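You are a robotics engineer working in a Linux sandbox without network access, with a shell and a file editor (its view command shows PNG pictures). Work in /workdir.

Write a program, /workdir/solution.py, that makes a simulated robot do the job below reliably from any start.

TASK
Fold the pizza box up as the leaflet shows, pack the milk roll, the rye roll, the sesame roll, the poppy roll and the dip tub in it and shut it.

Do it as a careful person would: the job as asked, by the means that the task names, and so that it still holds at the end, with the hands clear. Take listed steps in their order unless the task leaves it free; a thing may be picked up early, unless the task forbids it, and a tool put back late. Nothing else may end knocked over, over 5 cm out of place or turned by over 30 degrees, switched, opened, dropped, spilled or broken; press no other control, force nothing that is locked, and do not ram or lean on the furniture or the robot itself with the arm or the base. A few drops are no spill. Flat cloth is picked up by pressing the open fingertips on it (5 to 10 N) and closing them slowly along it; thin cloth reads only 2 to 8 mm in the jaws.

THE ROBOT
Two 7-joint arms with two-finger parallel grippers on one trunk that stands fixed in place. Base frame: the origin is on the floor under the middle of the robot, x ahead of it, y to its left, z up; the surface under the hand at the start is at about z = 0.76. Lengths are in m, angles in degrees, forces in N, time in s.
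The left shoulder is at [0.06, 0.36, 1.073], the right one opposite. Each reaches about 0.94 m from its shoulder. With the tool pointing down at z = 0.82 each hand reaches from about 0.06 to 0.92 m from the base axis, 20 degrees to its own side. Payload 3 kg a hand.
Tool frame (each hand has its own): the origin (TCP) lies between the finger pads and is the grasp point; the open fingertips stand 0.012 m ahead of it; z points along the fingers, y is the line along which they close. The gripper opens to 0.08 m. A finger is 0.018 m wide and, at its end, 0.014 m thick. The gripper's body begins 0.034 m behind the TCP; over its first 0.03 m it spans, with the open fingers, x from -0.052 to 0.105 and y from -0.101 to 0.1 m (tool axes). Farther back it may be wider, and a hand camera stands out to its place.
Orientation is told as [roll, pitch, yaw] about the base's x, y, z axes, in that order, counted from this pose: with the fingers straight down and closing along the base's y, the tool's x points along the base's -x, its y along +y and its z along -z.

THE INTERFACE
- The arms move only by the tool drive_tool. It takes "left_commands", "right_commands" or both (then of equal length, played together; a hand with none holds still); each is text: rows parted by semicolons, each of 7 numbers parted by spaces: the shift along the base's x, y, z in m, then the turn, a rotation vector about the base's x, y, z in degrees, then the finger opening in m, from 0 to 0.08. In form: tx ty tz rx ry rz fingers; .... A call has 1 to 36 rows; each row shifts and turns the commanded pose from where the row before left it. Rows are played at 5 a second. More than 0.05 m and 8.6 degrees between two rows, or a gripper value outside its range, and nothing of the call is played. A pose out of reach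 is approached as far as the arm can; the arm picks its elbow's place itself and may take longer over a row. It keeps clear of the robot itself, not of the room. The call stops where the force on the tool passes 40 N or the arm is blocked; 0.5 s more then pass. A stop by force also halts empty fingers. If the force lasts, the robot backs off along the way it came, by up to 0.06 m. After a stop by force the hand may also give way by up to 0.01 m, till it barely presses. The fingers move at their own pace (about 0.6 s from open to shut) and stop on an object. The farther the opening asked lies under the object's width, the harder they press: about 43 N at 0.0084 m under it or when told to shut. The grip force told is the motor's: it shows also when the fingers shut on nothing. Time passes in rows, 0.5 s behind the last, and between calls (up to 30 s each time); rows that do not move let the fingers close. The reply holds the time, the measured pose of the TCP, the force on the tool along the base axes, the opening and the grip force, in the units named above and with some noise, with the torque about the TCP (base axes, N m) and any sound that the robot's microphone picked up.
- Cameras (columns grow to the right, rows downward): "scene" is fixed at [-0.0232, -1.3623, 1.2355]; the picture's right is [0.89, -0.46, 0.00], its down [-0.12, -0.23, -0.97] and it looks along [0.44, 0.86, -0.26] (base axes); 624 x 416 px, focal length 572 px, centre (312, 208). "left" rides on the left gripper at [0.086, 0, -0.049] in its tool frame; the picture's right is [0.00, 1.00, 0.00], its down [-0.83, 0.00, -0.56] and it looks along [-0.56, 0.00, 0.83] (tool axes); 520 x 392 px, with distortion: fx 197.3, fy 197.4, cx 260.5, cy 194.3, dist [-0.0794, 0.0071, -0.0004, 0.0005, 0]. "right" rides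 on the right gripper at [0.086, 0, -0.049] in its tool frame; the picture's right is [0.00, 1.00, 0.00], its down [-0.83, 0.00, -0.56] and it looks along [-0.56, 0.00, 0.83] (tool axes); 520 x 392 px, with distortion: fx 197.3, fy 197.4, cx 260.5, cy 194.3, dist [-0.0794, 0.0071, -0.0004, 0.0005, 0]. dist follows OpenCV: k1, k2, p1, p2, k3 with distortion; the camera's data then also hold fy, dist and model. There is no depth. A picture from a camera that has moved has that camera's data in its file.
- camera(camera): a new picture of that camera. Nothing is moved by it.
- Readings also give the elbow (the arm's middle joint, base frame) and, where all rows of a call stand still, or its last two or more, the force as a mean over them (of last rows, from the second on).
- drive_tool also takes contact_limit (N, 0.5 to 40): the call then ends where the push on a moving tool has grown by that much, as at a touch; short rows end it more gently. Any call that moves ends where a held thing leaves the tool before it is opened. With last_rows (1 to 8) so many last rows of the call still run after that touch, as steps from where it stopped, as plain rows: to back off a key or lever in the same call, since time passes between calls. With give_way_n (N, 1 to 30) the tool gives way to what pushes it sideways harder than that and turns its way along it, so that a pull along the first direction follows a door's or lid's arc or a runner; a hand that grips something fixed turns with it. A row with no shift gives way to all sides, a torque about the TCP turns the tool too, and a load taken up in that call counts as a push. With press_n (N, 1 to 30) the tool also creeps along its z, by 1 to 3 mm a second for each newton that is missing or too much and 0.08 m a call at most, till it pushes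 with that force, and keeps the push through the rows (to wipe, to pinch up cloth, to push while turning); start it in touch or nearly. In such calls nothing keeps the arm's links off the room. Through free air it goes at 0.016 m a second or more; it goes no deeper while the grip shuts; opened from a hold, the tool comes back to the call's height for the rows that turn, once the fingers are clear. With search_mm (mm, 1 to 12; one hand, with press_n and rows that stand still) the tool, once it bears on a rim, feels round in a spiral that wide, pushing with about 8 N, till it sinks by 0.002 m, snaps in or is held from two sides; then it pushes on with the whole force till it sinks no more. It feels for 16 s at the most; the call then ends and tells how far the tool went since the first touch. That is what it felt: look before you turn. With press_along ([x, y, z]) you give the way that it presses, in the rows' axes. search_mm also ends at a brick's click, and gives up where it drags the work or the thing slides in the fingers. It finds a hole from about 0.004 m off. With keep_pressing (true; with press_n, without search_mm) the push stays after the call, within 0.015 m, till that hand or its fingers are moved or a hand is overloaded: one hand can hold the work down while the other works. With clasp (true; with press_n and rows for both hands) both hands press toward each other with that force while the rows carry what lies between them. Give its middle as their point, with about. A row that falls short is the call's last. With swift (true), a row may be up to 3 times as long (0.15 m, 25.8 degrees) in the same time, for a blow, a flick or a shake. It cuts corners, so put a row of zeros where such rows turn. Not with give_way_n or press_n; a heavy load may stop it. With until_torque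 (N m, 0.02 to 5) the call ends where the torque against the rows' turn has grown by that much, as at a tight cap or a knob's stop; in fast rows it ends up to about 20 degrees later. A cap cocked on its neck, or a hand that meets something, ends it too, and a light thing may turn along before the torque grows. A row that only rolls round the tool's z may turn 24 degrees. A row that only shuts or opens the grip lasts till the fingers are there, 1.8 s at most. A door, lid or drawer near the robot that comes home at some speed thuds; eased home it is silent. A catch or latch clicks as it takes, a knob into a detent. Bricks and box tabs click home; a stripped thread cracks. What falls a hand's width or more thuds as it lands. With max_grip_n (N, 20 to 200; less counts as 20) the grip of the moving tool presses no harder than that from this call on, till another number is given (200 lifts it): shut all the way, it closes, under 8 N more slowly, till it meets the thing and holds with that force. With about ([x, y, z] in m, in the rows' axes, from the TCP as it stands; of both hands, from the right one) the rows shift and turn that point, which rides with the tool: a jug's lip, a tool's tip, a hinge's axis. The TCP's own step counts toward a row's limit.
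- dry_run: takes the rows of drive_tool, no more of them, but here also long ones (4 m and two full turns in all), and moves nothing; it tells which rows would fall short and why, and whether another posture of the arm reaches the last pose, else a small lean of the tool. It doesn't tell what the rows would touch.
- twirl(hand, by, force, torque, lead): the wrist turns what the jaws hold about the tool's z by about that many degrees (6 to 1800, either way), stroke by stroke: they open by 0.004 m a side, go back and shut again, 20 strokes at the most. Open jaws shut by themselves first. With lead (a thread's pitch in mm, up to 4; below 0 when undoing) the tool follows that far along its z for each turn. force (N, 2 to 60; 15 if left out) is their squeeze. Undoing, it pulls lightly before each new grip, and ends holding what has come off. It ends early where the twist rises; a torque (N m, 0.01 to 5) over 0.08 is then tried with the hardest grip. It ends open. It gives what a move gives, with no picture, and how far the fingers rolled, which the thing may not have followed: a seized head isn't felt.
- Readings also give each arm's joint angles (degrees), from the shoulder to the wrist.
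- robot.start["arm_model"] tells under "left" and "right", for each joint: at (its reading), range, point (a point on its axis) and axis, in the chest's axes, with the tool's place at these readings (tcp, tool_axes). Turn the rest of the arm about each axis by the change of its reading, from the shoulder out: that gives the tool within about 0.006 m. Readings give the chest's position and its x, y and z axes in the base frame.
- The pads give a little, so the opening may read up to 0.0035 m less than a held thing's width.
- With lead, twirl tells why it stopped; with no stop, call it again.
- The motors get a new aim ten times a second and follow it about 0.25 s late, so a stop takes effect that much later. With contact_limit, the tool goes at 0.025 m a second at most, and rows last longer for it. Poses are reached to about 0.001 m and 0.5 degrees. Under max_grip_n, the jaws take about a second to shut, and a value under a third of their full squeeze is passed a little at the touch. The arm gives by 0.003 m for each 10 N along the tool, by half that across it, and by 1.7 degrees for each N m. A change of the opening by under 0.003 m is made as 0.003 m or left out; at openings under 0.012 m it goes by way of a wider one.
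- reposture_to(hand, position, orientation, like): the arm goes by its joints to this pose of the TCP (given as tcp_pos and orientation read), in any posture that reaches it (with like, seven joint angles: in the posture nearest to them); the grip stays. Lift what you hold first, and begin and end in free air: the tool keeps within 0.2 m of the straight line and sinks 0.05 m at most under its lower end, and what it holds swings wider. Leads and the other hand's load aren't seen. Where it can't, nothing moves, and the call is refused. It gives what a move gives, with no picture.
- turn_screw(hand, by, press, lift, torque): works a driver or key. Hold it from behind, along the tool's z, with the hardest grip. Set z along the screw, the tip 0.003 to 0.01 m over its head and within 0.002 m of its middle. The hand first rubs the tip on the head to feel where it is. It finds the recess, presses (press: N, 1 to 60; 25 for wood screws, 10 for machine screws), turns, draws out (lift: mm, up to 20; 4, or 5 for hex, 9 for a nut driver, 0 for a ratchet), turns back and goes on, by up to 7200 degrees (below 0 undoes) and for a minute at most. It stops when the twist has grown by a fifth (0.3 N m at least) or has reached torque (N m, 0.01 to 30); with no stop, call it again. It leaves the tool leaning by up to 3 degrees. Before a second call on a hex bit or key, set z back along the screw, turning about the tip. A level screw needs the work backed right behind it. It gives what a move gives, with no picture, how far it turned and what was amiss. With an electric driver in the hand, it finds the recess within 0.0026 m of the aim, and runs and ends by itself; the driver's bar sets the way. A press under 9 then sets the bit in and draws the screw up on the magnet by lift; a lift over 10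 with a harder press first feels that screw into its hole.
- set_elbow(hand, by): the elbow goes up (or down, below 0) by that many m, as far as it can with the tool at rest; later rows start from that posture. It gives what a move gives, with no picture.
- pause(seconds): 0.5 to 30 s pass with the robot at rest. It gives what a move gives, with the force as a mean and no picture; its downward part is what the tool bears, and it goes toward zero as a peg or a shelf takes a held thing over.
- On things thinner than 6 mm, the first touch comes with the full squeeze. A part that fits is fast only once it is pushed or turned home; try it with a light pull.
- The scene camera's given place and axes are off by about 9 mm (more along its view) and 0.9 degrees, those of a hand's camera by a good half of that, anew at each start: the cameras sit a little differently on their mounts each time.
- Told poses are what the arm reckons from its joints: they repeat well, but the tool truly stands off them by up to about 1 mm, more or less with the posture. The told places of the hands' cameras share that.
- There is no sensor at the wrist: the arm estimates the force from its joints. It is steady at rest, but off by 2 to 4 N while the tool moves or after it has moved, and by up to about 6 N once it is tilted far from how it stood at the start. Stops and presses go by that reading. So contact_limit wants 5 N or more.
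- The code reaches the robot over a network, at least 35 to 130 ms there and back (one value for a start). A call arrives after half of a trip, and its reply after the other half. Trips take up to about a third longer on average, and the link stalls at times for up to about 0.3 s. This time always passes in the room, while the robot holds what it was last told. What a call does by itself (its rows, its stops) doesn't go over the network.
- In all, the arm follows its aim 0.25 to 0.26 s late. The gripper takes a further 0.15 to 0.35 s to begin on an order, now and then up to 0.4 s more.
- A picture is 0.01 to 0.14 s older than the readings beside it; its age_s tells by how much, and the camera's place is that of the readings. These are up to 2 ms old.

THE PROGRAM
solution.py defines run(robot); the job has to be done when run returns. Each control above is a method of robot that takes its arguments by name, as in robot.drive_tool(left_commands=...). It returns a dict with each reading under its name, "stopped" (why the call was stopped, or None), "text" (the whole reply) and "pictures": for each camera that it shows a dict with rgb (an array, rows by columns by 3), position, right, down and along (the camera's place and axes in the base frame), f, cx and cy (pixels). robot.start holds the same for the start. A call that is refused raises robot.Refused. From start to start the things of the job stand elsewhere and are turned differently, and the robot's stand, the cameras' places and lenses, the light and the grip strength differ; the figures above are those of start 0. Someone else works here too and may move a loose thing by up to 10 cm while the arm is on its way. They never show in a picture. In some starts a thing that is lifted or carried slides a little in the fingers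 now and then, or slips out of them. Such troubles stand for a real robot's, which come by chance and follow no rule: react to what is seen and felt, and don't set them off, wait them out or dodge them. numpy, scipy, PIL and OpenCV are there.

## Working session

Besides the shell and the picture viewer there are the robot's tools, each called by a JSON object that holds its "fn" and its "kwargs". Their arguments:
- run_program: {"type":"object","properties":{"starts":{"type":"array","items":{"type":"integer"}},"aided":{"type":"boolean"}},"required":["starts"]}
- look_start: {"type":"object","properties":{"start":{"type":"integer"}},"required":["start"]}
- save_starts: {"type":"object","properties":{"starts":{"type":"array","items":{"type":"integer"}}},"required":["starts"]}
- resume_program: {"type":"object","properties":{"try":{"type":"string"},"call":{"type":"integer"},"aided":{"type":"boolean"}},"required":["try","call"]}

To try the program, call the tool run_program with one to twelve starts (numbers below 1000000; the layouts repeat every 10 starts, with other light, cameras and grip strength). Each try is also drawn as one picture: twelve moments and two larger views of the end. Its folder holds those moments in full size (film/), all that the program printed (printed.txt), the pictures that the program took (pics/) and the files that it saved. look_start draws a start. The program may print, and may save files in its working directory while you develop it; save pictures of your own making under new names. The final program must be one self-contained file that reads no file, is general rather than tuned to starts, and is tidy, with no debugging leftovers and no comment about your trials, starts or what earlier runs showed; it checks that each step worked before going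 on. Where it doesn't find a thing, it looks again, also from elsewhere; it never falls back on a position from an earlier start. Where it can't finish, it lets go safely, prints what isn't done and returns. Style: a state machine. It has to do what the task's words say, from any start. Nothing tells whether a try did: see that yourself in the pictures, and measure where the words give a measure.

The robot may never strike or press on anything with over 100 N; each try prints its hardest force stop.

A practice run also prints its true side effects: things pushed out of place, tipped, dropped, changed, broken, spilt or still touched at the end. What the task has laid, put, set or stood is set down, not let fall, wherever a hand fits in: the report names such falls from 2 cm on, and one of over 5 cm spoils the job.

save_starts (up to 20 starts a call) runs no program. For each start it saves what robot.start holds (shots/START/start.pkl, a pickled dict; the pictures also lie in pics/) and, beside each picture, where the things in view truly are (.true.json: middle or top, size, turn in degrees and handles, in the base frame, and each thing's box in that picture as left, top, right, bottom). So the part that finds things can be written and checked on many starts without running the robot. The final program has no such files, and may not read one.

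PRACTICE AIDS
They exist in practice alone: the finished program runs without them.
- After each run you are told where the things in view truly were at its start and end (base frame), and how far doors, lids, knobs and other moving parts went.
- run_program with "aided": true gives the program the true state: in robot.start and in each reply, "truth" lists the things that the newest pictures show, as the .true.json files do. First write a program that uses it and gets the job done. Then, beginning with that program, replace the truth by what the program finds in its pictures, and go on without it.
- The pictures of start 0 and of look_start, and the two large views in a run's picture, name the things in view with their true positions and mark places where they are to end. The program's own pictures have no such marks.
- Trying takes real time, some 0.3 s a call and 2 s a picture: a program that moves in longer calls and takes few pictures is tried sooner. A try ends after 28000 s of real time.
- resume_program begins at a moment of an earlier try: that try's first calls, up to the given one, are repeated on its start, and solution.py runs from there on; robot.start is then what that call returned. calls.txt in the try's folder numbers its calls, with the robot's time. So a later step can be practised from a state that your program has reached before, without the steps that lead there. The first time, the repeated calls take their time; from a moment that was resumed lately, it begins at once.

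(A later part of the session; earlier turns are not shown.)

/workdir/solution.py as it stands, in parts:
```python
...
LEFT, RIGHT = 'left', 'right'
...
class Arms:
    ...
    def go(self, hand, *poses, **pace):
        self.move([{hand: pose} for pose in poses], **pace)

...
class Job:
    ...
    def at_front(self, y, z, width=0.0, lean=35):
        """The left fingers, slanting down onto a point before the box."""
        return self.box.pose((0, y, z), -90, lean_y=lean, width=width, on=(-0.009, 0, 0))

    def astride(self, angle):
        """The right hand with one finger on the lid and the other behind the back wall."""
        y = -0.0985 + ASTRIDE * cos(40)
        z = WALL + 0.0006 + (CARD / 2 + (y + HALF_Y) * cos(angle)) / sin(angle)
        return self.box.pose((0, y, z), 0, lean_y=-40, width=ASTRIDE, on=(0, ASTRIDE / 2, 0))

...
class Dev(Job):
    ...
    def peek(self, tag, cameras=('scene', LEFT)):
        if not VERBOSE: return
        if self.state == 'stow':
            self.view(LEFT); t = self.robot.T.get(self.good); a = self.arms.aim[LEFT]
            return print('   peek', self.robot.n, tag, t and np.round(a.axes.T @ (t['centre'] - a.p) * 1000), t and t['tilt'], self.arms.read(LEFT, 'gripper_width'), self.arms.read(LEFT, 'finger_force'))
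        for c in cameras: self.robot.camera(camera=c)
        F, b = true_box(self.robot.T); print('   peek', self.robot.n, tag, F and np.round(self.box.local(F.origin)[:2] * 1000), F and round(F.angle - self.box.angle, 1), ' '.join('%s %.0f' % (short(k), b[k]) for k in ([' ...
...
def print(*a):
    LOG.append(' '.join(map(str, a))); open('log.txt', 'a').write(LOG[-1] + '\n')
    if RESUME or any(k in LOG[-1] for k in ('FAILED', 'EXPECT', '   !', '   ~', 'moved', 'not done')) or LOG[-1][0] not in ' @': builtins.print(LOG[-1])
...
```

```bash
cd /workdir && cat fin/c_see.py
```

```text
# ---------------------------------------------------------------- seeing

# How far a hand's camera tends to sit off its told place (m) and axes (rad).
MOUNT_SPREAD = (0.005, 0.005, 0.009, 0.01, 0.01, 0.01)


def robot_spheres(readings):
    """Spheres (x, y, z, radius) that cover both hands and forearms."""
    spheres = []
    for hand in HANDS:
        tcp, half = vec(*readings[hand + '_tcp_pos']), readings[hand + '_gripper_width'] / 2
        axes = Rotation.from_euler('xyz', readings[hand + '_orientation'], degrees=True).as_matrix() @ TOOL_DOWN
        parts = [((0, y, -0.062), 0.036) for y in np.linspace(-0.085, 0.085, 9)]
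        parts += [((0, side * (half + y), z), r) for side in (-1, 1)
                  for y, z, r in ((0.006, 0.004, 0.017), (0.009, -0.01, 0.018), (0.013, -0.026, 0.021))]
        parts += [((0, 0, z), 0.055) for z in (-0.11, -0.15, -0.2)] + [((0.088, 0, -0.062), 0.03)]
        spheres += [(*(tcp + axes @ at), radius) for at, radius in parts]
        wrist, elbow = tcp - 0.21 * axes[:, 2], vec(*readings[hand + '_elbow'])
        spheres += [(*(wrist + share * (elbow - wrist)), 0.085) for share in np.linspace(0.15, 1, 7)]
    return np.array(spheres)


def tints(rgb):
    """Warmth (red over blue), redness (red over green) and lightness, as logarithms."""
    red, green, blue = np.moveaxis(np.log(rgb), -1, 0)
    return np.stack([red - blue, red - green, red], -1)


class View:
    """A hand camera's picture, with the table's colour as white. `mount` corrects the camera's told place."""

    def __init__(self, hand, picture, spheres, mount, table_edge):
        self.hand, self.picture, self.mount, self.table_edge = hand, picture, mount, table_edge
        self.told = np.array([picture['right'], picture['down'], picture['along']], float)
        self.rgb = picture['rgb'].astype(np.float32) + 4
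        # Overexposed green and red are guessed from what is left, as for something yellow.
        red, green, blue = np.moveaxis(self.rgb, -1, 0)
        np.maximum(green, (green > 256) * (blue < 215) * np.minimum(1.6 * blue, 330), out=green)
        np.maximum(red, (red > 250) * green * (green / blue) ** 0.42, out=red)
        self.spheres = spheres[np.linalg.norm(spheres[:, :3] - picture['position'], axis=1) > spheres[:, 3] + 0.01]
        top = self.rgb[:len(self.rgb) * 2 // 3].reshape(-1, 3)
        self.rgb /= np.median(top[top[:, 2] >= np.percentile(top[:, 2], 88)], 0)

    def eye(self, mount=None):
        mount = self.mount if mount is None else mount
        return self.picture['position'] + mount[:3] @ self.told, Rotation.from_rotvec(mount[3:]).as_matrix().T @ self.told

    def project(self, points, mount=None):
        place, axes = self.eye(mount)
        seen, lens = (points - place) @ axes.T, self.picture
        x, y = (seen[..., i] / np.maximum(seen[..., 2], 1e-3) for i in (0, 1))
        k1, k2, p1, p2, k3 = lens.get('dist', (0, 0, 0, 0, 0))
        r2 = np.minimum(x * x + y * y, 4.0)
        gain = 1 + r2 * (k1 + r2 * (k2 + r2 * k3))
        x, y = (x * gain + 2 * p1 * x * y + p2 * (r2 + 2 * x * x) * (r2 < 4),
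                y * gain + 2 * p2 * x * y + p1 * (r2 + 2 * y * y) * (r2 < 4))
        return np.stack([lens['f'] * x + lens['cx'], lens.get('fy', lens['f']) * y + lens['cy']], -1)

    def shows(self, points, margin=6):
        """Whether the points lie in the picture and are not hidden by the robot."""
        place, axes = self.eye()
        pixels, (rows, columns) = self.project(points), self.rgb.shape[:2]
        inside = (pixels > margin).all(-1) & (pixels < vec(columns, rows) - margin).all(-1)
        rays, centres = unit(points - place), self.spheres[:, :3] - place
        along = rays @ centres.T
        hidden = (along > 0) & ((centres ** 2).sum(1) - along ** 2 < self.spheres[:, 3] ** 2)
        return inside & (rays @ axes[2] > 0.4) & ~hidden.any(-1)

    def has_table_behind(self, points):
        """Only there can card be told from what lies behind it: the floor has nearly its colour."""
        place = self.eye()[0]
        behind = place + (points - place) * (place[2] - TABLE_Z) / np.maximum(place[2] - points[:, 2:], 1e-3)
        return (behind[:, 0] > self.table_edge + 0.008) & (np.linalg.norm(behind - points, axis=1) < 0.4)

    @staticmethod
    def sample(image, pixels):
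        flat = pixels.reshape(-1, pixels.shape[-2], 2).astype(np.float32)
        values = cv2.remap(image, flat[..., 0], flat[..., 1], cv2.INTER_LINEAR, borderMode=cv2.BORDER_REPLICATE)
        return values.reshape(pixels.shape[:-1] + image.shape[2:])


def silhouette(view, frame, angles):
    """The edge samples that outline the box in a view: their numbers, places and outward directions (box frame)."""
    panels, eye = fold(angles), frame.local(view.eye()[0])
    points = edge_points(panels)
    flat = np.vstack([np.outer(rows[:, 2], panels[name].u) + np.outer(rows[:, 3], panels[name].v)
                      for name, rows in EDGES.items()])
    normals = np.array([panels[name].n for name in EDGES])[EDGE_OWNERS]
    out = unit(np.cross(points - eye, np.cross(flat, normals)))
    out *= np.where((out * flat).sum(1) < 0, -1, 1)[:, None]
    lips = out * (CARD / 2 * np.abs((out * normals).sum(1)))[:, None]
    free = view.shows(frame.world(points)) & view.has_table_behind(frame.world(points))
    for step in (0.0008, 0.005):
        for panel in panels.values():
            free &= ~panel.crosses(eye, points + lips + step * out)
    return np.flatnonzero(free), lips[free], out[free], points[free]


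def find_edges(view, frame, angles, reach):
    """Where card meets table near the box's outline: sample numbers, lips, pixels, normals, and which were found."""
    numbers, lips, out, points = silhouette(view, frame, angles)
    if not len(numbers):
        return numbers, lips, np.zeros((0, 2)), np.zeros((0, 2)), np.zeros(0, bool)
    along = np.cross(out, unit(points - frame.local(view.eye()[0])))
    pixels = view.project(frame.world(points + lips))
    tangents = unit(view.project(frame.world(points + lips + 0.001 * along)) - pixels)
    normals = tangents[:, ::-1] * (1, -1)
    normals *= np.sign(((view.project(frame.world(points + lips + 0.001 * out)) - pixels) * normals).sum(1))[:, None]
    steps = np.arange(-reach - 3, reach + 3.1, 0.5)
    line = pixels[:, None] + steps[:, None] * normals[:, None]
    rgb = np.mean([view.sample(view.rgb, line + side * tangents[:, None]) for side in (-1.2, 0, 1.2)], 0)
    card = rgb[..., 0] - rgb[..., 2]
    inner = sum(card[:, i:i - 12] for i in range(4)) / 4
    outer = sum(card[:, i:len(steps) - 12 + i] for i in range(9, 13)) / 4
    drop = np.where((outer < 0.55 * inner) & (tints(rgb)[:, 2:-10, 0] > 0.3), inner - outer, 0)
    best, each = np.argmax(drop * (1 - 0.3 * np.abs(steps[6:-6]) / reach), 1), np.arange(len(numbers))
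    high, low = inner[each, best], outer[each, best]
    window = card[each[:, None], best[:, None] + np.arange(13)]
    share = np.clip((window - low[:, None]) / np.maximum(high - low, 0.01)[:, None], 0, 1)
    offset = steps[best] + 0.5 * (share.sum(1) - 0.5)
    return numbers, lips, pixels + offset[:, None] * normals, normals, drop[each, best] > 0.08


def fit_box(views, frame, angles, creases=(), calibrate=()):
    """Fits the box's place and these creases (and the cameras' mounts) to the outline in the views."""
    mounts = {view.hand: view.mount for view in views if view.hand in calibrate}
    prior = np.concatenate([[frame.x, frame.y, frame.angle], [angles.get(name, 0.0) for name in creases], *mounts.values()])
    spread = np.concatenate([[0.02, 0.02, 8], [15] * len(creases), *[MOUNT_SPREAD] * len(mounts)])

    def unpack(z):
        values = prior + spread * z
        return (Frame(*values[:3]), {**angles, **dict(zip(creases, values[3:]))},
                dict(zip(mounts, values[3 + len(creases):].reshape(-1, 6))))

    def misfit(z):
        place, bends, trial = unpack(z)
        points = edge_points(fold(bends))
        errors = [((view.project(place.world(points[numbers] + lips), trial.get(view.hand)) - pixels) * normals).sum(1)[found]
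                  for view, (numbers, lips, pixels, normals, found) in zip(views, edges)]
        return np.concatenate([*errors, z])

    z = np.zeros(len(prior))
    for reach in (16, 9, 5, 3) if calibrate else (9, 5, 3):
        edges = [find_edges(view, *unpack(z)[:2], reach) for view in views]
        z = least_squares(misfit, z, loss='cauchy', f_scale=reach / 5, max_nfev=20).x
        for hand, mount in unpack(z)[2].items():
            mounts[hand][:] = mount
    return unpack(z)[:2]


def agreement(views, frame, angles, names=EDGES):
    """How many outline samples of these panels the views confirm, and how many they could."""
    wanted = [i for i, name in enumerate(EDGES) if name in names]
    confirmed = total = 0
    for view in views:
        numbers, lips, pixels, _, found = find_edges(view, frame, angles, 3)
        expected = view.project(frame.world(edge_points(fold(angles))[numbers] + lips))
        mine = np.isin(EDGE_OWNERS[numbers], wanted)
        confirmed += (mine & found & (np.linalg.norm(pixels - expected, axis=1) < 2)).sum()
        total += mine.sum()
    return confirmed, total


def agrees(views, frame, angles, share, names=EDGES):
    confirmed, total = agreement(views, frame, angles, names)
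    return confirmed >= share * total - 4


def rim_contrast(views, frame, angles, name):
    """How clearly light and shade part along an ear's free edges. A folded ear has only card behind it and gets a bonus."""
    panel, rows = fold(angles)[name], EDGES[name]
    u, v, out_u, out_v = rows[(rows[:, 0] > 0.008) & (np.abs(rows[:, 1]) > 0.012)].T
    points, ahead = frame.world(panel.at(u, v)), frame.world(panel.at(u - 0.001 * out_v, v + 0.001 * out_u))
    total = 0.0
    for view in views:
        pixels = view.project(points)
        tangents = unit(view.project(ahead) - pixels)[:, None]
        line = pixels[:, None] + np.arange(-2, 3)[:, None] * tangents[..., ::-1] * (1, -1)
        light = np.log(sum(view.sample(view.rgb, line + side * tangents)[..., 0] for side in (-1.5, 0, 1.5)))
        total += np.tanh(np.abs(light[:, 2:] - light[:, :-2]).max(1) / 0.15) @ view.shows(points)
    return total / len(views) / len(points) + 0.16 * (76 < angles[name] < 98)


def measure_box(views, frame, angles, creases):
    """Fits the box, and sweeps each of these creases in case it stands far from where it should."""
    fitted, bends = fit_box(views, frame, angles, creases)
    angles = dict(angles)

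    def merit(name, angle):
        confirmed, total = agreement(views, fitted, {**bends, name: angle})
        return confirmed - 0.3 * total

    for name in creases:
        best = max(np.arange(-36, 125, 4), key=lambda angle: merit(name, angle))
        if merit(name, best) > merit(name, bends[name]) + 8:
            angles[name] = best
            fitted, bends = fit_box(views, fitted, angles, creases)
    for name in set(creases) & set(EARS):
        bends[name] = max(np.arange(-40, 125, 3), key=lambda angle: rim_contrast(views, fitted, {**bends, name: angle}, name))
    return fitted, bends


def search_box(views, frame, angles, shift, swing):
    """The place within `shift` and `swing` of a frame where the box's outline parts card from table best."""
    grid = np.arange(-shift, shift + 1e-6, 0.012)
    places = np.stack(np.meshgrid(frame.x + grid, frame.y + grid, [TABLE_Z]), -1).reshape(-1, 1, 3).astype(np.float32)
    turns = frame.angle + np.arange(-swing, swing + 1e-6, 4.0)
    scores = np.zeros((len(turns), len(places)))
    for view in views:
        bright = view.rgb[..., 0] > 0.45 * np.percentile(view.rgb[..., 0], 80)
        warm = tints(view.rgb)[..., 0] > 0.3
        colour = cv2.GaussianBlur(bright * np.where(warm, 1, -1).astype(np.float32), (0, 0), 2)
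        colour[[0, -1]], colour[:, [0, -1]] = 0, 0
        if any(angles.values()):
            _, _, out, points = silhouette(view, frame, angles)
        else:
            points, out = flat_outline()
        keep = slice(0, None, max(1, len(points) // 60))
        for i, angle in enumerate(turns if len(points) else ()):
            inner, outer = (view.sample(colour, view.project(places + (points + step * out)[keep] @ turn((0, 0, 1), angle).T))
                            for step in (-0.012, 0.012))
            scores[i] += np.minimum(inner, -outer).clip(0).sum(1)
    i, k = np.unravel_index(scores.argmax(), scores.shape)
    return Frame(float(places[k, 0, 0]), float(places[k, 0, 1]), wrap(turns[i]))


def flat_outline():
    panels = fold({})
    points = edge_points(panels)
    out = np.vstack([np.outer(rows[:, 2], panels[name].u) + np.outer(rows[:, 3], panels[name].v) for name, rows in EDGES.items()])
    free = ~np.any([panel.covers(points + 0.012 * out) for panel in panels.values()], 0)
    return points[free], out[free]


def find_table_edge(views, box):
    """The x of the table's near edge: where most lines across it step up from the floor to the light, grey top. 0 if unseen."""
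    xs, found = np.arange(0.2, box.x, 0.001), []
    for view in views:
        for y in box.y + np.arange(-0.35, 0.2, 0.02):
            points = np.column_stack([xs, np.full((len(xs), 2), (y, TABLE_Z))])
            rgb, shown = view.sample(view.rgb, view.project(points)), view.shows(points)
            blue, grey = rgb[:, 2], tints(rgb)[:, 0] < 0.2
            rise = (blue[12:] - blue[:-12]) * (blue[12:] > 1.25 * blue[:-12]) * grey[12:] * shown[12:] * shown[:-12]
            i = rise.argmax()
            if rise[i] > 0.2:
                found.append(xs[i + np.argmax(blue[i:] > blue[i] + rise[i] / 2)])
    alike = max(([other for other in found if abs(other - x) < 0.005] for x in found), key=len, default=[])
    return float(np.median(alike)) if len(alike) >= max(10, len(found) / 2) else 0.0


TUB = 'dip tub'
ROLLS = {'milk roll': (0.66, 0.17, -0.1), 'rye roll': (0.95, 0.4, -0.7),
         'sesame roll': (1.04, 0.36, -0.28), 'poppy roll': (0.96, 0.27, -0.23)}
GOODS = (*ROLLS, TUB)
BOARD, PIXEL, ROLL_WARMTH = 0.008, 0.002, 0.6


class Good(Frame):
    """Where a roll or the tub lies, and the height of what it lies on."""

    def __init__(self, x, y, angle, floor):
        super().__init__(x, y, angle)
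        self.floor = floor


def circle(radius, height=0.0, count=36):
    turns = np.arange(count) * 360 / count
    return np.column_stack([radius * cos(turns), radius * sin(turns), np.full(count, height)])


def cushion():
    """Points on a roll: a flattened ball, squarish from above."""
    round_, up = np.meshgrid(np.arange(0, 360, 6), np.arange(-80, 81, 10))
    wide, tall = ((np.abs(cos(angle)) ** power + np.abs(sin(angle)) ** power) ** (-1 / power)
                  for angle, power in ((round_, 3.3), (up, 2.7)))
    radius = 0.0253 * wide * tall * cos(up)
    return np.stack([radius * cos(round_), radius * sin(round_), 0.012 + 0.0138 * tall * sin(up)], -1).reshape(-1, 3)


class Sorter:
    """Finds the goods in a view. A roll is warmer than all that lies round it; the tub has a white label in a red rim."""

    def __init__(self, view):
        self.view, self.eye = view, view.eye()[0]
        self.tint = cv2.GaussianBlur(tints(view.rgb), (0, 0), 0.8)
        self.warm = cv2.medianBlur(self.tint[..., 0] + 0.25 * self.tint[..., 2], 5)
        self.pale = -self.tint[..., 1]

    def colour(self, points):
        return np.median(self.view.sample(self.tint, self.view.project(points)[None])[0], 0)

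    @staticmethod
    def contrast(inner, outer, scale, axis=-1):
        """How far the level drops outward all round, from -1 to 1. A rise to another roll does not count against it."""
        drops = np.tanh((inner - outer) / scale)
        return np.where(outer > ROLL_WARMTH, np.maximum(drops, 0), drops).mean(axis)

    def fit(self, is_tub, good):
        """The place near a guess where the outline of a roll or of the tub's label follows an edge best, and how well."""
        view, eye = self.view, self.eye
        level, surface = (self.pale, circle(0.0212, 0.0256, 60)) if is_tub else (self.warm, cushion())
        ray = good.world((0, 0, good.floor + 0.015)) - eye
        pixel, across = np.linalg.norm(ray) / view.picture['f'], unit(np.cross(ray, (1, 0, 0)))
        out = circle(1, count=48)[:, :2] @ np.array([across, np.cross(unit(ray), across)])
        for step, swings in ((0.0018, np.arange(0, 90, 15)), (0.0005, np.arange(-12, 13, 4))):
            grid, gap, fits = step * np.arange(-4, 5), max(step, 1.4 * pixel), []
            shifts = np.stack(np.meshgrid(grid, grid, [0]), -1).reshape(-1, 1, 3)
            for angle in good.angle + swings:
                points = Frame(good.x, good.y, angle).world(surface + (0, 0, good.floor))
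                rim = points[((points - eye) @ out.T / ((points - eye) @ ray)[:, None]).argmax(0)]
                inner, outer = (view.sample(level, view.project(rim + shifts + side * gap * out)) for side in (-1, 1))
                shown = view.shows(rim, 2)
                scores = self.contrast(inner * shown, outer * shown, 0.25)
                i = scores.argmax()
                fits.append((scores[i], self.contrast(inner[i] * shown, outer[i] * shown, 0.06),
                             Good(*(good.origin + shifts[i, 0])[:2], angle, good.floor)))
            _, quality, good = max(fits, key=lambda fit: fit[0])
        return good, quality

    def find(self, is_tub, low, high, box):
        """The rolls, or the tubs, between two corners, each with its colour."""
        view = self.view
        axes = (np.arange(a - 0.036, b + 0.036, PIXEL) for a, b in zip(low, high))
        points = np.stack(np.meshgrid(*axes, TABLE_Z + 0.024), -1)[:, :, 0]
        plan = view.sample(self.pale if is_tub else self.warm, view.project(points))
        inner, outer = (0.012, 0.024) if is_tub else (0.018, 0.036)
        merit = self.contrast(np.percentile(around(plan, inner), 25, 0), around(plan, outer), 0.1, 0)
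        merit *= around(view.shows(points, 2).astype(np.float32), 0.024).mean(0) > 0.8
        merit *= (points[..., :2] >= low).all(-1) & (points[..., :2] <= high).all(-1) & (unit(self.eye - points)[..., 2] > 0.55)
        merit = cv2.GaussianBlur(merit, (0, 0), 0.7) + 0.01 * cv2.distanceTransform(np.uint8(merit > 0.75), cv2.DIST_L2, 3)
        while merit.max() > 0.75:
            point = points.reshape(-1, 3)[merit.argmax()]
            merit[np.linalg.norm(points - point, axis=-1) < 0.036] = 0
            in_box = box is not None and (np.abs(box.local(point)[:2]) < (HALF_X, HALF_Y)).all()
            floor = CARD if in_box else BOARD if self.colour(point + circle(0.036, -0.008))[0] > 0.3 else 0.0
            good, quality = self.fit(is_tub, Good(*point[:2], 0, floor))
            if quality > 0.6:
                yield good, self.colour(good.world(np.vstack([circle(r, floor + 0.022) for r in (0.006, 0.012, 0.017)])))

    def goods(self, low, high, box, known):
        """The goods between two corners by name. A roll that has stayed keeps its name; the others are told by their colour."""
        rolls = list(self.find(False, low, high, box))
        costs = np.zeros((len(ROLLS), len(rolls)))
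        for k, (roll, seen) in enumerate(rolls):
            misfits = np.linalg.norm((seen - vec(*ROLLS.values())) / (0.1, 0.04, 0.25), axis=1)
            for i, (name, misfit) in enumerate(zip(ROLLS, misfits)):
                if name not in known:
                    costs[i, k] = min(misfit - 4, -0.1) if misfits.min() < 4 else 0
                elif np.linalg.norm(known[name].origin - roll.origin) < 0.025:
                    costs[i, k] = -20 if misfits.min() < 7 else 0
                elif (known[name].floor == CARD) == (roll.floor == CARD):
                    costs[i, k] = min(misfit - 4, 0)
        found = {GOODS[i]: rolls[k][0] for i, k in zip(*linear_sum_assignment(costs)) if costs[i, k] < 0}
        found.update([(TUB, tub) for tub, seen in self.find(True, low, high, box) if seen[0] < 0.4][:1])
        return found


def around(plan, radius):
    """For each pixel of a plan, its values on a circle round it."""
    shifts = (np.float32([[1, 0, x], [0, 1, y]]) for x, y, _ in circle(radius / PIXEL, count=18))
    return np.array([cv2.warpAffine(plan, shift, plan.shape[1::-1]) for shift in shifts])
```

```bash
cd /workdir && ls runs | tail -15 && ls runs/124_start3075 && cat runs/124_start3075/printed.txt && grep -n "@" runs/124_start3075/log.txt | tail -12 && tail -70 runs/124_start3075/log.txt | cut -c1-260
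```

```text
121_start3094
122_start3094
123_start3094
124_start3001
124_start3017
124_start3023
124_start3026
124_start3032
124_start3047
124_start3050
124_start3053
124_start3069
124_start3075
124_start3091
124_start3094
calls.txt
film
film.png
goods016.pkl
goods272.pkl
goods275.pkl
goods300.pkl
goods305.pkl
goods308.pkl
goods311.pkl
goods321.pkl
goods326.pkl
goods329.pkl
goods332.pkl
goods357.pkl
goods362.pkl
goods365.pkl
goods368.pkl
goods393.pkl
goods398.pkl
goods401.pkl
goods404.pkl
goods414.pkl
goods419.pkl
goods441.pkl
goods462.pkl
log.txt
look014.pkl
look023.pkl
look026.pkl
look032.pkl
look049.pkl
look071.pkl
look091.pkl
look102.pkl
look123.pkl
look134.pkl
look150.pkl
look160.pkl
look173.pkl
look195.pkl
look203.pkl
look257.pkl
look269.pkl
look424.pkl
look442.pkl
look447.pkl
look471.pkl
pics
printed.txt
solution.py
state000.pkl
state014.pkl
state017.pkl
state023.pkl
state049.pkl
state071.pkl
state091.pkl
state123.pkl
state150.pkl
state160.pkl
state173.pkl
state179.pkl
state195.pkl
state210.pkl
state217.pkl
state229.pkl
state252.pkl
state269.pkl
state270.pkl
state297.pkl
state303.pkl
state305.pkl
state306.pkl
state318.pkl
state324.pkl
state326.pkl
state327.pkl
state354.pkl
state360.pkl
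state362.pkl
state363.pkl
state390.pkl
state396.pkl
state398.pkl
state399.pkl
state411.pkl
state417.pkl
state419.pkl
state430.pkl
state442.pkl
state453.pkl
state462.pkl
   ! 433 tuck_flap stopped in row 2 (right hand): the force on the tool passed its limit at 40 N (the reading
tuck_flap: stopped in row 2 (right hand): the force on the tool passed its limit at 40 N (the readings are from after the stop)
75:@390 stow
76:@396 grasp
78:@398 find_good
79:@399 grasp
83:@411 stow
84:@417 grasp
86:@419 find_good
87:@419 raise_lid
89:@430 tuck_flap
93:@442 raise_lid
95:@453 tuck_flap
96:@462 press_lid
   look 195 (0.551 -0.176 -1.1) err -0.3 0.0 -0.5 210/213 | 
@195 back_wall
   look 203 (0.651 -0.151 -90.0) err 1.2 -0.7 -0.7 131/134 | 
@210 flap
@217 wings
@229 square_wings
@252 turn_back
   look 257 (0.618 -0.148 -90.0) err 0.7 -1.0 -0.1 259/265 | bw 23/25
   look 269 (0.611 -0.104 0.0) err -0.4 -0.2 -0.7 267/306 | bw 24/? flap 51/50 wn 94/92 wf 93/92
@269 find_good
@270 grasp
   see 272 milk roll [0. 0.] yaw 1 floor 0.008/0.008 
   see 275 milk roll [2. 1.] yaw 1 floor 0.008/0.008 
   feel 50.5 49.9/0.0 49.9/0.2 49.9/0.1 49.9/0.0 49.9/0.0 49.9/0.0 = 0.03
   feel 48.9 49.0/0.1 49.0/0.6 49.0/0.1 49.0/0.5 49.0/0.7 49.0/0.5 = 0.45
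   - 291 grasp stopped in row 4 (left hand): the held thing left the tool; the commanded pose is now the 
   feel 47.3 47.3/1.0 47.3/0.9 47.3/0.9 47.3/1.0 47.3/0.9 47.3/1.1 = 0.97
@297 stow
@303 grasp
   see 305 milk roll [2. 1.] yaw -2 floor 0.003/0.003 lies [ 1. -0.] tilt 0
@305 find_good
@306 grasp
   see 308 rye roll [-0. -0.] yaw 2 floor 0.008/0.008 
   see 311 rye roll [-1. -1.] yaw 2 floor 0.008/0.008 
   feel 50.5 51.6/5.2 51.6/5.5 51.6/5.2 51.6/5.8 51.6/5.2 51.6/5.3 = 5.38
@318 stow
@324 grasp
   see 326 rye roll [1. 0.] yaw -2 floor 0.003/0.003 lies [-1.  1.] tilt 0
@326 find_good
@327 grasp
   see 329 sesame roll [-0.  0.] yaw 3 floor 0.008/0.008 
   see 332 sesame roll [-0.  0.] yaw -4 floor 0.008/0.008 
   feel 50.5 50.5/0.1 50.5/0.1 50.5/0.0 50.5/0.1 50.5/0.1 50.5/0.1 = 0.08
   feel 48.9 48.7/0.4 48.7/0.1 48.7/0.3 48.7/0.2 48.7/0.8 48.7/0.8 = 0.53
   - 348 grasp stopped in row 4 (left hand): the held thing left the tool; the commanded pose is now the 
   feel 47.3 46.7/1.9 46.4/0.3 46.4/1.3 46.4/1.0 46.4/1.5 46.4/1.2 = 1.25
@354 stow
@360 grasp
   see 362 sesame roll [ 1. -0.] yaw -4 floor 0.003/0.003 lies [1. 0.] tilt 0
@362 find_good
@363 grasp
   see 365 poppy roll [1. 1.] yaw 1 floor 0.008/0.008 
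   see 368 poppy roll [0. 0.] yaw -3 floor 0.008/0.008 
   feel 50.5 49.9/0.1 49.9/0.0 49.9/0.1 49.9/0.2 49.9/0.0 49.9/0.0 = 0.08
   feel 48.9 49.9/0.0 48.1/10.0 48.7/0.8 48.7/0.3 48.7/0.5 48.7/0.7 = 0.57
   - 384 grasp stopped in row 3 (left hand): the held thing left the tool; the commanded pose is now the 
   feel 47.3 46.7/1.0 46.7/1.2 46.7/0.8 46.7/1.1 46.7/1.5 46.7/1.3 = 1.18
@390 stow
@396 grasp
   see 398 poppy roll [1. 0.] yaw -3 floor 0.003/0.003 lies [-0.  0.] tilt 0
@398 find_good
@399 grasp
   see 401 dip tub [0. 0.] yaw 3 floor 0.000/0.000 
   see 404 dip tub [0. 1.] yaw 3 floor 0.000/0.000 
   feel 50.5 51.9/18.7 51.9/18.8 51.9/18.7 51.9/18.6 51.9/18.3 51.9/18.2 = 18.45
@411 stow
@417 grasp
   see 419 dip tub [2. 0.] yaw -2 floor 0.003/0.003 lies [-1.  0.] tilt 0
@419 find_good
@419 raise_lid
   look 424 (0.611 -0.104 0.0) err -0.4 -0.5 -0.7 265/305 | bw 24/? lid -0/-2
@430 tuck_flap
   ! 433 tuck_flap stopped in row 2 (right hand): the force on the tool passed its limit at 40 N (the reading
tuck_flap: stopped in row 2 (right hand): the force on the tool passed its limit at 40 N (the readings are from after the stop)
   look 442 (0.616 -0.089 -0.8) err 0.3 -0.5 -0.3 210/212 | bw 45/? lid 29/26
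@442 raise_lid
   look 447 (0.616 -0.089 -1.0) err 0.2 -0.3 -0.2 187/190 | bw 45/? lid 28/26
@453 tuck_flap
@462 press_lid
   look 471 (0.620 -0.087 -1.3) err -0.0 -0.2 -0.4 404/484 | bw 89/? lid 90/93
```

```bash
cd /workdir && cat runs/124_start3023/printed.txt && head -30 runs/124_start3023/log.txt | cut -c1-300; cat dev/harness.py; cat dev/verify.py
```

```text
   ! refused 9 survey reposture_to right it found no way there; nothing moved [[14.9, -22.2, 6.3, 135.6, 2.5, 66.5, 19.6], [-8.8, 9.9, -0.2, 124.9, 0.1, 45.1, -99.1]]
survey: it found no way there; nothing moved
   moved dip tub [ 0. 68.] 0.0 hand z 0.05
   moved dip tub [ 0. 22.] 0.0 hand z 0.12
@0 survey
   ! refused 9 survey reposture_to right it found no way there; nothing moved [[14.9, -22.2, 6.3, 135.6, 2.5, 66.5, 19.6], [-8.8, 9.9, -0.2, 124.9, 0.1, 45.1, -99.1]]
survey: it found no way there; nothing moved
@9 survey
   look 23 (0.608 -0.288 9.2) err -0.3 -0.4 0.1 1090/1098 | 
@23 survey_goods
   see 25 None False 5
@26 place_blank
   look 32 (0.590 -0.287 1.7) err -0.4 -1.0 -0.3 236/237 | 
@32 place_blank
   look 38 (0.445 -0.291 1.3) err -0.5 -1.4 0.0 137/137 | 
@38 place_blank
@38 start_far_side
   look 41 (0.445 -0.291 1.3) err -0.6 -0.5 -0.0 83/83 | 
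   look 47 (0.445 -0.291 1.3) err -0.8 -0.8 0.1 383/389 | 
   look 63 (0.474 -0.291 -1.1) err -0.9 -0.4 -0.1 178/186 | sf 23/? bw 1/2
@63 near_side
   look 84 (0.476 -0.290 -2.0) err -0.6 -0.6 0.1 180/189 | sn 88/? sf 23/? bw 0/0
@84 far_side
   look 103 (0.474 -0.292 -2.8) err 0.9 -0.8 -0.2 107/110 | sn 88/88 sf 91/89
@103 back_ears
   look 114 (0.531 -0.209 -0.2) err 0.4 -1.1 -0.1 325/352 | sn 86/? sf 90/?
   look 134 (0.531 -0.211 -0.7) err 0.3 -0.2 -0.0 153/159 | sn 83/85 sf 85/85 efB 86/86 enB 86/86
@134 front_ears
   look 145 (0.448 -0.210 0.0) err 0.5 -0.6 -0.2 210/219 | sn 83/? sf 91/?
   look 160 (0.449 -0.209 0.0) err 0.4 -0.9 0.0 54/58 | sn 83/? sf 85/? efF 86/86 enF 83/86
@160 square_sides
   look 170 (0.449 -0.209 -0.2) err -0.1 -0.5 -0.0 179/185 | sn 90/? sf 90/?
@170 front_wall
   look 183 (0.452 -0.208 -1.0) err 0.1 0.2 -0.1 68/69 | fw 40/?


# ================================================================ development harness
import pickle, base64, time, traceback
TRUE_NAMES = {'right side': ('side', NEAR), 'left side': ('side', FAR), 'right lid wing': ('wing', NEAR), 'left lid wing': ('wing', FAR), 'lid flap': 'flap',
              'right front ear': ('ear', NEAR, FRONT), 'right back ear': ('ear', NEAR, BACK), 'left front ear': ('ear', FAR, FRONT), 'left back ear': ('ear', FAR, BACK)}
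PIV = {'right side': (-.0915, 0), 'left side': (.0915, 0), 'front wall': (0, .0965), 'back wall': (0, -.0965)}
def short(k):
    return ''.join(w[0] for w in k.split()) if isinstance(k, str) and ' ' in k else k if isinstance(k, str) else k[0][0] + 'nf'[k[1] > 0] + ('BF'[k[2] > 0] if len(k) > 2 else '')
def true_box(T):
    T = {k.replace('pizza box ', ''): t for k, t in T.items()}
    bends = {TRUE_NAMES.get(k, k): t['now'] for k, t in T.items() if 'now' in t}
    t = T.get('pizza box')
    if not t: return None, bends
    th = wrap(t['yaw'] - 180)
    A = np.array([(0, 0)] + [PIV[k] for k in PIV if k in T], float); B = np.array([t['centre'][:2]] + [T[k]['pivot'][:2] for k in PIV if k in T]); a, c = A - A.mean(0), B - B.mean(0)
    if len(A) > 2: th = 0.4 * th + 0.6 * np.degrees(np.arctan2((a[:, 0] * c[:, 1] - a[:, 1] * c[:, 0]).sum(), (a * c).sum()))
    return Frame(*(B.mean(0) - turn((0, 0, 1), th)[:2, :2] @ A.mean(0)), th), bends
class Spy:
    def __init__(s, robot): s.r, s.T, s.n, s.start, s.Refused = robot, {}, CALL0, robot.start, robot.Refused; s.felt = []; s.hand = LEFT
    def __getattr__(s, name):
        def call(**kw):
            try: r = getattr(s.r, name)(**kw); s.n += 1
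            except s.Refused as e: print('   ! refused', s.n, s.job.state, name, kw.get('hand'), str(e)[:100], [s.job.arms.reply[h + '_joint angles'] for h in HANDS]); raise
            if name == 'camera': s.T.update({t['name']: t for t in r.get('truth', [])})
            else: s.T = {}
            if name == 'pause': s.felt.append('%.1f/%.1f' % (r[s.hand + '_gripper_width'] * 1000, r[s.hand + '_finger_force']))
            if r.get('stopped'): print('   -' if 'left the tool' in r['stopped'] and s.job.state in ('grasp', 'exp', 'inner_wall', 'square_wings') else '   !', s.n, s.job.state, r['stopped'][:90])
            for l in r['text'].split('\n'):
                if 'out of reach' in l: print('   !', s.n, l[:200])
                if l.startswith('heard') and 'click' not in l: print('   ~', s.n, l[:80])
            return r
        return call
_squeeze = Arms.squeeze
def squeeze(self, hand):
    self.robot.felt = []; self.robot.hand = hand; r = _squeeze(self, hand)
    print('   feel %.1f %.1f/%.1f' % (self.aim[hand].width * 1000, self.read(hand, 'gripper_width') * 1000, self.read(hand, 'finger_force')), *self.robot.felt, '= %.2f' % r); return r
Arms.squeeze = squeeze
class Dev(Job):
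    def view(self, hand):
        v = Job.view(self, hand)
        if SAVE and hand == LEFT and self.state in ('survey_goods', 'find_good', 'grasp', 'stow', 'tuck_flap'):
            pickle.dump({'view': (v.hand, v.picture, v.spheres, v.mount.copy()), 'true': {k: t for k, t in self.robot.T.items() if k in GOODS}, 'box': self.box and vars(self.box), 'edge': self.edge, 'state': self.state, 'good': self.good, 'packed': list(self.packed), 'hand': (self.arms.aim[LEFT].p, self.arms.aim[LEFT].yaw)}, open('goods%03d.pkl' % self.robot.n, 'wb'))
        return v
    def calibrate(self, hand, views): self.logged(lambda: Job.calibrate(self, hand, views), views, [], True)
    def locate(self, views): self.logged(lambda: Job.locate(self, views), views, self.creases)
    def logged(self, call, views, creases, calibrate=False):
        before = (self.box, dict(self.bends)); error = None
        try: call()
        except Failed as e: error = e
        F, bends = true_box(self.robot.T); ag = '%d/%d' % agreement(views, self.box, self.bends)
        if SAVE: pickle.dump({'views': [(v.hand, v.picture, v.spheres, v.mount.copy()) for v in views], 'before': (vars(before[0]), before[1]), 'creases': list(creases), 'true': F and vars(F), 'bends': bends, 'state': self.state}, open('look%03d.pkl' % self.robot.n, 'wb'))
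        if F:
            e = F.local(self.box.origin) * 1000
            print('   look %d (%.3f %.3f %.1f) err %.1f %.1f %.1f %s |' % (self.robot.n, F.x, F.y, F.angle, e[0], e[1], self.box.angle - F.angle, ag), ' '.join('%s %.0f/%s' % (short(k), self.bends.get(k, 0), '%.0f' % bends[k] if k in bends else '?') for k in creases))
            if CHEAT == 1 and not calibrate: self.box = F; self.bends.update(bends); error = None
        else: print('   look %d (%.3f %.3f %.1f) %s |' % (self.robot.n, self.box.x, self.box.y, self.box.angle, ag), ' '.join('%s %.0f' % (short(k), self.bends.get(k, 0)) for k in creases))
        if error: raise error
    def sight(self, pose, reach):
        old = dict(self.goods); R = Job.sight(self, pose, reach); found = self.goods[self.good] if R else None
        if self.state == 'stow':
            if R: print('   ! stayed behind', self.robot.n, self.good)
            return R
        t = self.robot.T.get(self.good); true = t and Good(*t['centre'][:2], t['yaw'], round(t['foot_top_z'][0] - TABLE_Z, 4))
        if true and self.good in old and self.state == 'grasp' and np.linalg.norm(true.origin - old[self.good].origin) > 0.02: print('   moved', self.good, np.round((true.origin - old[self.good].origin)[:2] * 1000), true.floor, 'hand z', round(self.arms.aim[LEFT].p[2] - 0.772, 3))
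        if true: print('   see', self.robot.n, self.good, found and '%s yaw %.0f floor %.3f/%.3f' % (np.round((found.origin - true.origin)[:2] * 1000), wrap(4 * (found.angle - true.angle)) / 4, found.floor, true.floor), 'lies %s tilt %.0f' % (np.round((self.box.local(true.origin)[:2] - SPOTS[self.good][:2]) * 1000), t['tilt']) if abs(self.box.local(true.origin)[1]) < .09 else '')
        else: print('   see', self.robot.n, self.good, bool(found), len(self.goods))
        return R
    def peek(self, tag, cameras=('scene', LEFT)):
        if not VERBOSE: return
        if self.state == 'stow':
            self.view(LEFT); t = self.robot.T.get(self.good); a = self.arms.aim[LEFT]
            return print('   peek', self.robot.n, tag, t and np.round(a.axes.T @ (t['centre'] - a.p) * 1000), t and t['tilt'], self.arms.read(LEFT, 'gripper_width'), self.arms.read(LEFT, 'finger_force'))
        for c in cameras: self.robot.camera(camera=c)
        F, b = true_box(self.robot.T); print('   peek', self.robot.n, tag, F and np.round(self.box.local(F.origin)[:2] * 1000), F and round(F.angle - self.box.angle, 1), ' '.join('%s %.0f' % (short(k), b[k]) for k in (['back wall', 'lid', 'flap'] + WINGS if self.locked else self.creases) if k in b), np.round(self.arms.read(LEFT, 'contact_force')), np.round(self.arms.read(RIGHT, 'contact_force')), [float(self.arms.read(h, 'finger_force')) for h in HANDS])
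    def step(self, state):
        self.state = state.__name__
        pickle.dump({'state': self.state, 'job': {k: v for k, v in vars(self).items() if k not in ('robot', 'arms', 'box', 'goods')}, 'goods': {k: (g.x, g.y, g.angle, g.floor) for k, g in self.goods.items()}, 'grips': self.arms.grips, 'box': self.box and (self.box.x, self.box.y, self.box.angle),
                     'aim': {h: (p.p, p.lean, p.yaw, p.width) for h, p in self.arms.aim.items()}, 'holds': self.arms.holds, 'reply': {k: v for k, v in self.arms.reply.items() if k not in ('pictures', 'truth')}}, open('state%03d.pkl' % self.robot.n, 'wb'))
        print('@%d %s' % (self.robot.n, self.state))
        if self.state == STOP: return None
        try: return state(self)
        except Failed as e:
            if RETRY: raise
            print('   FAILED', e); return None
STATES = 'survey survey_table survey_goods place_blank start_far_side near_side far_side back_ears front_ears square_sides front_wall inner_wall lock_tabs back_wall flap wings square_wings turn_back find_good grasp stow raise_lid tuck_flap press_lid'.split()
def _wrap(name):
    def state(self): return self.step(getattr(Job, name))
    state.__name__ = name; setattr(Dev, name, state)
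for _name in STATES: _wrap(_name)
import builtins
LOG = []
def print(*a):
    LOG.append(' '.join(map(str, a))); open('log.txt', 'a').write(LOG[-1] + '\n')
    if RESUME or any(k in LOG[-1] for k in ('FAILED', 'EXPECT', '   !', '   ~', 'moved', 'not done')) or LOG[-1][0] not in ' @': builtins.print(LOG[-1])
def run(robot):
    spy = Spy(robot)
    if RESUME:
        S = pickle.loads(base64.b64decode(RESUME)); spy.start = S['reply']; job = Dev(spy); vars(job).update(S['job']); job.box = S['box'] and Frame(*S['box'])
        job.arms.aim = {h: Pose(*p) for h, p in S['aim'].items()}; job.arms.holds = S['holds']; job.arms.grips = S.get('grips', set()); job.goods = {k: Good(*g) for k, g in S.get('goods', {}).items()}; state = getattr(job, S['state'])
    else: job = Dev(spy); state = job.survey
    spy.job = job
    if TRACE:
        play = job.arms.play
        def traced(hands, path):
            done = 0
            if len(path) < 12: return play(hands, path)
            for i in range(0, len(path), TRACE):
                done += play(hands, path[i:i + TRACE])
                if job.arms.reply['stopped']: break
                job.peek('%s %d/%d w %.4f %.4f' % (''.join(h[0] for h in hands), done, len(path), *[job.arms.read(h, 'gripper_width') for h in HANDS]), ('scene', hands[0]))
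            return done
        job.arms.play = traced
    if 'exp' in globals(): job.state = 'exp'; return exp(job)
    job.work(state)
"""verify.py RUN: for each start the last look into the open box, and the last two views of the shut box."""
import sys, glob
from PIL import Image, ImageDraw
runs = sorted(glob.glob(f'/workdir/runs/{sys.argv[1]}_start*'))
W, H = 260, 196
sheet = Image.new('RGB', (W * 6, H * ((len(runs) + 1) // 2)))
for i, run in enumerate(runs):
    pics = sorted(glob.glob(run + '/pics/*.png'), key=lambda p: int(p.split('/')[-1].split('_')[0]))
    for k, (p, crop) in enumerate(((pics[-6], (130, 90, 390, 286)), (pics[-2], (100, 60, 420, 301)), (pics[-1], (100, 60, 420, 301)))):
        im = Image.open(p).crop(crop).resize((W, H)); ImageDraw.Draw(im).text((3, 3), run.split('start')[1] + ' ' + p.split('/')[-1], fill='yellow')
        sheet.paste(im, ((i % 2 * 3 + k) * W, i // 2 * H))
sheet.save('/workdir/tmp/v.png')
```

```bash
cd /workdir && sed -n '423,440p' runs/124_start3075/calls.txt | cut -c1-420; ls runs/124_start3075/pics | tail -20; cat cat.py
```

```text
423 811.4 s camera
424 811.5 s camera
425 815.8 s reposture_to
426 818.2 s drive_tool
427 819.9 s drive_tool
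428 827.8 s drive_tool
429 830.8 s drive_tool
430 832.0 s drive_tool
431 833.6 s drive_tool
432 836.0 s drive_tool
433 837.0 s drive_tool
434 839.2 s drive_tool
435 840.0 s drive_tool
436 842.8 s drive_tool
437 844.4 s drive_tool
438 848.8 s drive_tool
439 849.7 s reposture_to
440 852.5 s reposture_to
470_left.json
470_left.png
474_left.json
474_left.png
475_right.json
475_right.png
493_left.json
493_left.png
494_right.json
494_right.png
498_left.json
498_left.png
499_right.json
499_right.png
515_left.json
515_left.png
523_left.json
523_left.png
524_right.json
524_right.png
import sys,glob,cv2,numpy as np
# cat.py RUN name[:x0,y0,x1,y1] ... -> tmp/v.png
d=sorted(glob.glob('/workdir/runs/%s*'%sys.argv[1]))[-1]; ims=[]
for a in sys.argv[2:]:
    n,*c=a.split(':'); f=(glob.glob(d+'/pics/'+n+'*.png')+glob.glob(d+'/'+n+'*.png'))[0]; im=cv2.imread(f)
    if c: x0,y0,x1,y1=map(int,c[0].split(',')); im=im[y0:y1,x0:x1]
    ims.append(cv2.resize(im,None,fx=392/im.shape[0],fy=392/im.shape[0],interpolation=cv2.INTER_CUBIC)[:392])
rows=[np.hstack(ims[i:i+3]) for i in range(0,len(ims),3)]; W=max(r.shape[1] for r in rows)
cv2.imwrite('/workdir/tmp/v.png',np.vstack([np.pad(r,((0,0),(0,W-r.shape[1]),(0,0))) for r in rows]))
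```

```bash
cd /workdir && cat mk.py && ls tmp/x*.py | tail -5 && cat > tmp/x60.py <<'EOF'


def exp(job):
    arms = job.arms
    job.creases = ['back wall', 'lid']
    job.peek('start', ('scene', LEFT, RIGHT))
    arms.go(LEFT, job.at_front(0.16, 0.14, lean=0))
    for a in (54, 57, 60, 63, 66, 68):
        try:
            arms.go(RIGHT, job.astride(a), step=0.002)
        except Stopped as e:
            print('stop', e)
        job.peek('astride %d' % a, ('scene', LEFT))
EOF
python mk.py RESUME=124_start3075@430 EXP=x60 VERBOSE=1 && tail -3 solution.py | cut -c1-200
```

```text
"""mk.py [final] [RESUME=run@call] [STOP=state] [CHEAT=1] [SAVE=1] [VERBOSE=0] [RETRY=1]"""
import sys, glob, base64, subprocess
src = ''.join(open(f).read() for f in sorted(glob.glob('/workdir/fin/*.py')))
if 'final' not in sys.argv:
    o = dict(RESUME='', STOP='', CHEAT='0', SAVE='1', VERBOSE='1', RETRY='0', TRACE='0', EXP=''); o.update(a.split('=') for a in sys.argv[1:]); call = 0; blob = ''
    if o['RESUME']:
        run, call = o['RESUME'].split('@'); call = int(call)
        f = glob.glob('/workdir/runs/%s*/**/state%03d.pkl' % (run, call), recursive=True)[0]; blob = base64.b64encode(open(f, 'rb').read()).decode(); print('resume', f)
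    src += '\n\nRESUME = %r\nCALL0 = %d\nSTOP = %r\n' % (blob, call, o['STOP']) + ''.join('%s = %s\n' % (k, o[k]) for k in ('CHEAT', 'SAVE', 'VERBOSE', 'RETRY', 'TRACE')) + open('/workdir/dev/harness.py').read()
if 'final' not in sys.argv and o['EXP']: src += open('/workdir/tmp/%s.py' % o['EXP']).read()
open('/workdir/solution.py', 'w').write(src)
subprocess.run([sys.executable, '-c', 'import solution'], cwd='/workdir')
tmp/x3.py
tmp/x30.py
tmp/x5.py
tmp/x6.py
tmp/x7.py
resume /workdir/runs/124_start3075/state430.pkl
        except Stopped as e:
            print('stop', e)
        job.peek('astride %d' % a, ('scene', LEFT))
```

{"fn": "resume_program", "kwargs": {"try": "124_start3075", "call": 430, "aided": true}}

```text
start 3075: the program ran to its end; ended at 841 s after 22 calls; force stops 0; side effects: roll box back is still touched; roll box lid is still touched; picture: runs/125_start3075/film.png
truly, at the start (base frame, m): pizza box middle [0.717, -0.247, 0.761], turned -176.0 degrees; milk roll middle [0.582, 0.175, 0.782], turned -87.0 degrees; pizza box inside top [0.717, -0.248, 0.763], turned -176.0 degrees; rye roll middle [0.587, 0.092, 0.781], turned -62.0 degrees; sesame roll middle [0.668, 0.18, 0.781], turned -37.0 degrees; poppy roll middle [0.672, 0.096, 0.781], turned -12.0 degrees; dip tub middle [0.775, 0.09, 0.773], turned -90.0 degrees; pizza box right side middle [0.599, -0.256, 0.761], turned to 0.0 degrees (shut 90.0, open 0.0); pizza box right front ear middle [0.59, -0.133, 0.761], turned to -0.0 degrees (shut 90.0, open 0.0); bread board middle [0.627, 0.136, 0.764], turned -87.0 degrees; pizza box front wall middle [0.707, -0.124, 0.761], turned to -0.0 degrees (shut 90.0, open 0.0); pizza box right back ear middle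 [0.608, -0.378, 0.761], turned to 0.0 degrees (shut 90.0, open 0.0); pizza box wall top middle [0.705, -0.094, 0.761], turned to -0.0 degrees (shut 90.0, open 0.0); pizza box inner wall middle [0.703, -0.065, 0.761], turned to -0.0 degrees (shut 90.0, open 0.0); pizza box back wall middle [0.726, -0.37, 0.761], turned to -0.0 degrees (shut 90.0, open 0.0); pizza box leaflet middle [0.93, 0.21, 0.893], turned -75.0 degrees
truly, at the end (base frame, m): pizza box middle [0.617, -0.104, 0.761], turned 179.0 degrees; milk roll middle [0.564, -0.133, 0.777], turned -2.0 degrees; pizza box inside top [0.617, -0.105, 0.763], turned 179.0 degrees; sesame roll middle [0.671, -0.076, 0.776], turned -4.0 degrees; poppy roll middle [0.588, -0.049, 0.776], turned -91.0 degrees; dip tub middle [0.616, -0.104, 0.776], turned -96.0 degrees; pizza box back wall middle [0.617, -0.2, 0.788], turned to 90.4 degrees (shut 90.0, open 0.0); pizza box right back ear middle [0.554, -0.196, 0.788], turned to 90.0 degrees (shut 90.0, open 0.0); pizza box lid middle [0.617, -0.115, 0.849], turned to 67.5 degrees (shut 90.0, open 0.0); pizza box lid flap middle [0.618, -0.011, 0.873], turned to 49.3 degrees (shut 90.0, open 0.0); pizza box right lid wing middle [0.531, -0.103, 0.831], turned to 91.9 degrees (shut 90.0, open 0.0); pizza box wall top middle [0.618, -0.01, 0.815], turned to 87.7 degrees (shut 90.0, open 0.0); pizza box right side middle [0.526, -0.103, 0.788], turned to 89.8 degrees (shut 90.0, open 0.0); pizza box left side middle [0.709, -0.105, 0.788], turned to 90.4 degrees (shut 90.0, open 0.0); pizza box front wall middle [0.618, -0.007, 0.788], turned to 89.5 degrees (shut 90.0, open 0.0); pizza box inner wall middle [0.618, -0.014, 0.789], turned to 91.5 degrees (shut 90.0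, open 0.0)
truly, parts that move: pizza box right side turns from 90 (shut) to 0 (open) degrees: 0 at the start, 0 to 155.4 on the way, 89.8 at the end; pizza box right front ear turns from 90 (shut) to 0 (open) degrees: -0 at the start, -52.5 to 161.9 on the way, 89.6 at the end; pizza box front wall turns from 90 (shut) to 0 (open) degrees: -0 at the start, -0.3 to 90.5 on the way, 89.5 at the end; pizza box right back ear turns from 90 (shut) to 0 (open) degrees: 0 at the start, -60.1 to 163.1 on the way, 90 at the end; pizza box wall top turns from 90 (shut) to 0 (open) degrees: -0 at the start, -0 to 97 on the way, 87.7 at the end; pizza box inner wall turns from 90 (shut) to 0 (open) degrees: -0 at the start, -0 to 110.6 on the way, 91.5 at the end; pizza box back wall turns from 90 (shut) to 0 (open) degrees: -0 at the start, -0.1 to 90.5 on the way, 90.4 at the end; pizza box left side turns from 90 (shut) to 0 (open) degrees: 0 at the start, -0.1 to 156.2 on the way, 90.4 at the end
   peek 433 start [ 6. -2.] 0.0 bw 90 lid 50 flap 50 wn 92 wf 92 [-3.  3. -2.] [2. 0. 9.] [0.1, 0.0]
   peek 437 astride 54 [ 6. -1.] 0.4 bw 90 lid 51 flap 50 wn 92 wf 92 [-2.  3. -3.] [-2. -2. 13.] [25.0, 0.0]
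   peek 440 astride 57 [ 7. -1.] 0.3 bw 90 lid 51 flap 50 wn 92 wf 92 [-2.  3. -3.] [-2. -1. 18.] [25.6, 0.0]
   peek 443 astride 60 [ 7. -1.] 0.6 bw 90 lid 52 flap 50 wn 92 wf 92 [-2.  3. -3.] [-6. -2. 27.] [25.7, 0.1]
   peek 446 astride 63 [7. 1.] 0.1 bw 90 lid 64 flap 49 wn 92 wf 92 [-3.  4. -2.] [1. 3. 1.] [25.4, 0.7]
   peek 449 astride 66 [7. 1.] 0.1 bw 90 lid 66 flap 49 wn 92 wf 92 [-2.  2. -1.] [0. 5. 4.] [26.0, 0.9]
   peek 452 astride 68 [7. 1.] 0.1 bw 90 lid 68 flap 49 wn 92 [-1.  2. -1.] [0. 4. 5.] [25.6, 1.7]
```

```bash
cd /workdir && ls runs/125_start3075/pics | grep png | tail -16 | tr '\n' ' '
```

```text
483_scene.png 484_left.png 485_right.png 488_scene.png 489_left.png 491_scene.png 492_left.png 494_scene.png 495_left.png 497_scene.png 498_left.png 500_scene.png 501_left.png 503_scene.png 504_left.png 
```

```bash
cd /workdir && python cat.py 125 483_scene:200,130,440,310 494_scene:200,130,440,310 497_scene:200,130,440,310 484_left 485_right 495_left
```

```text
(no output)
```

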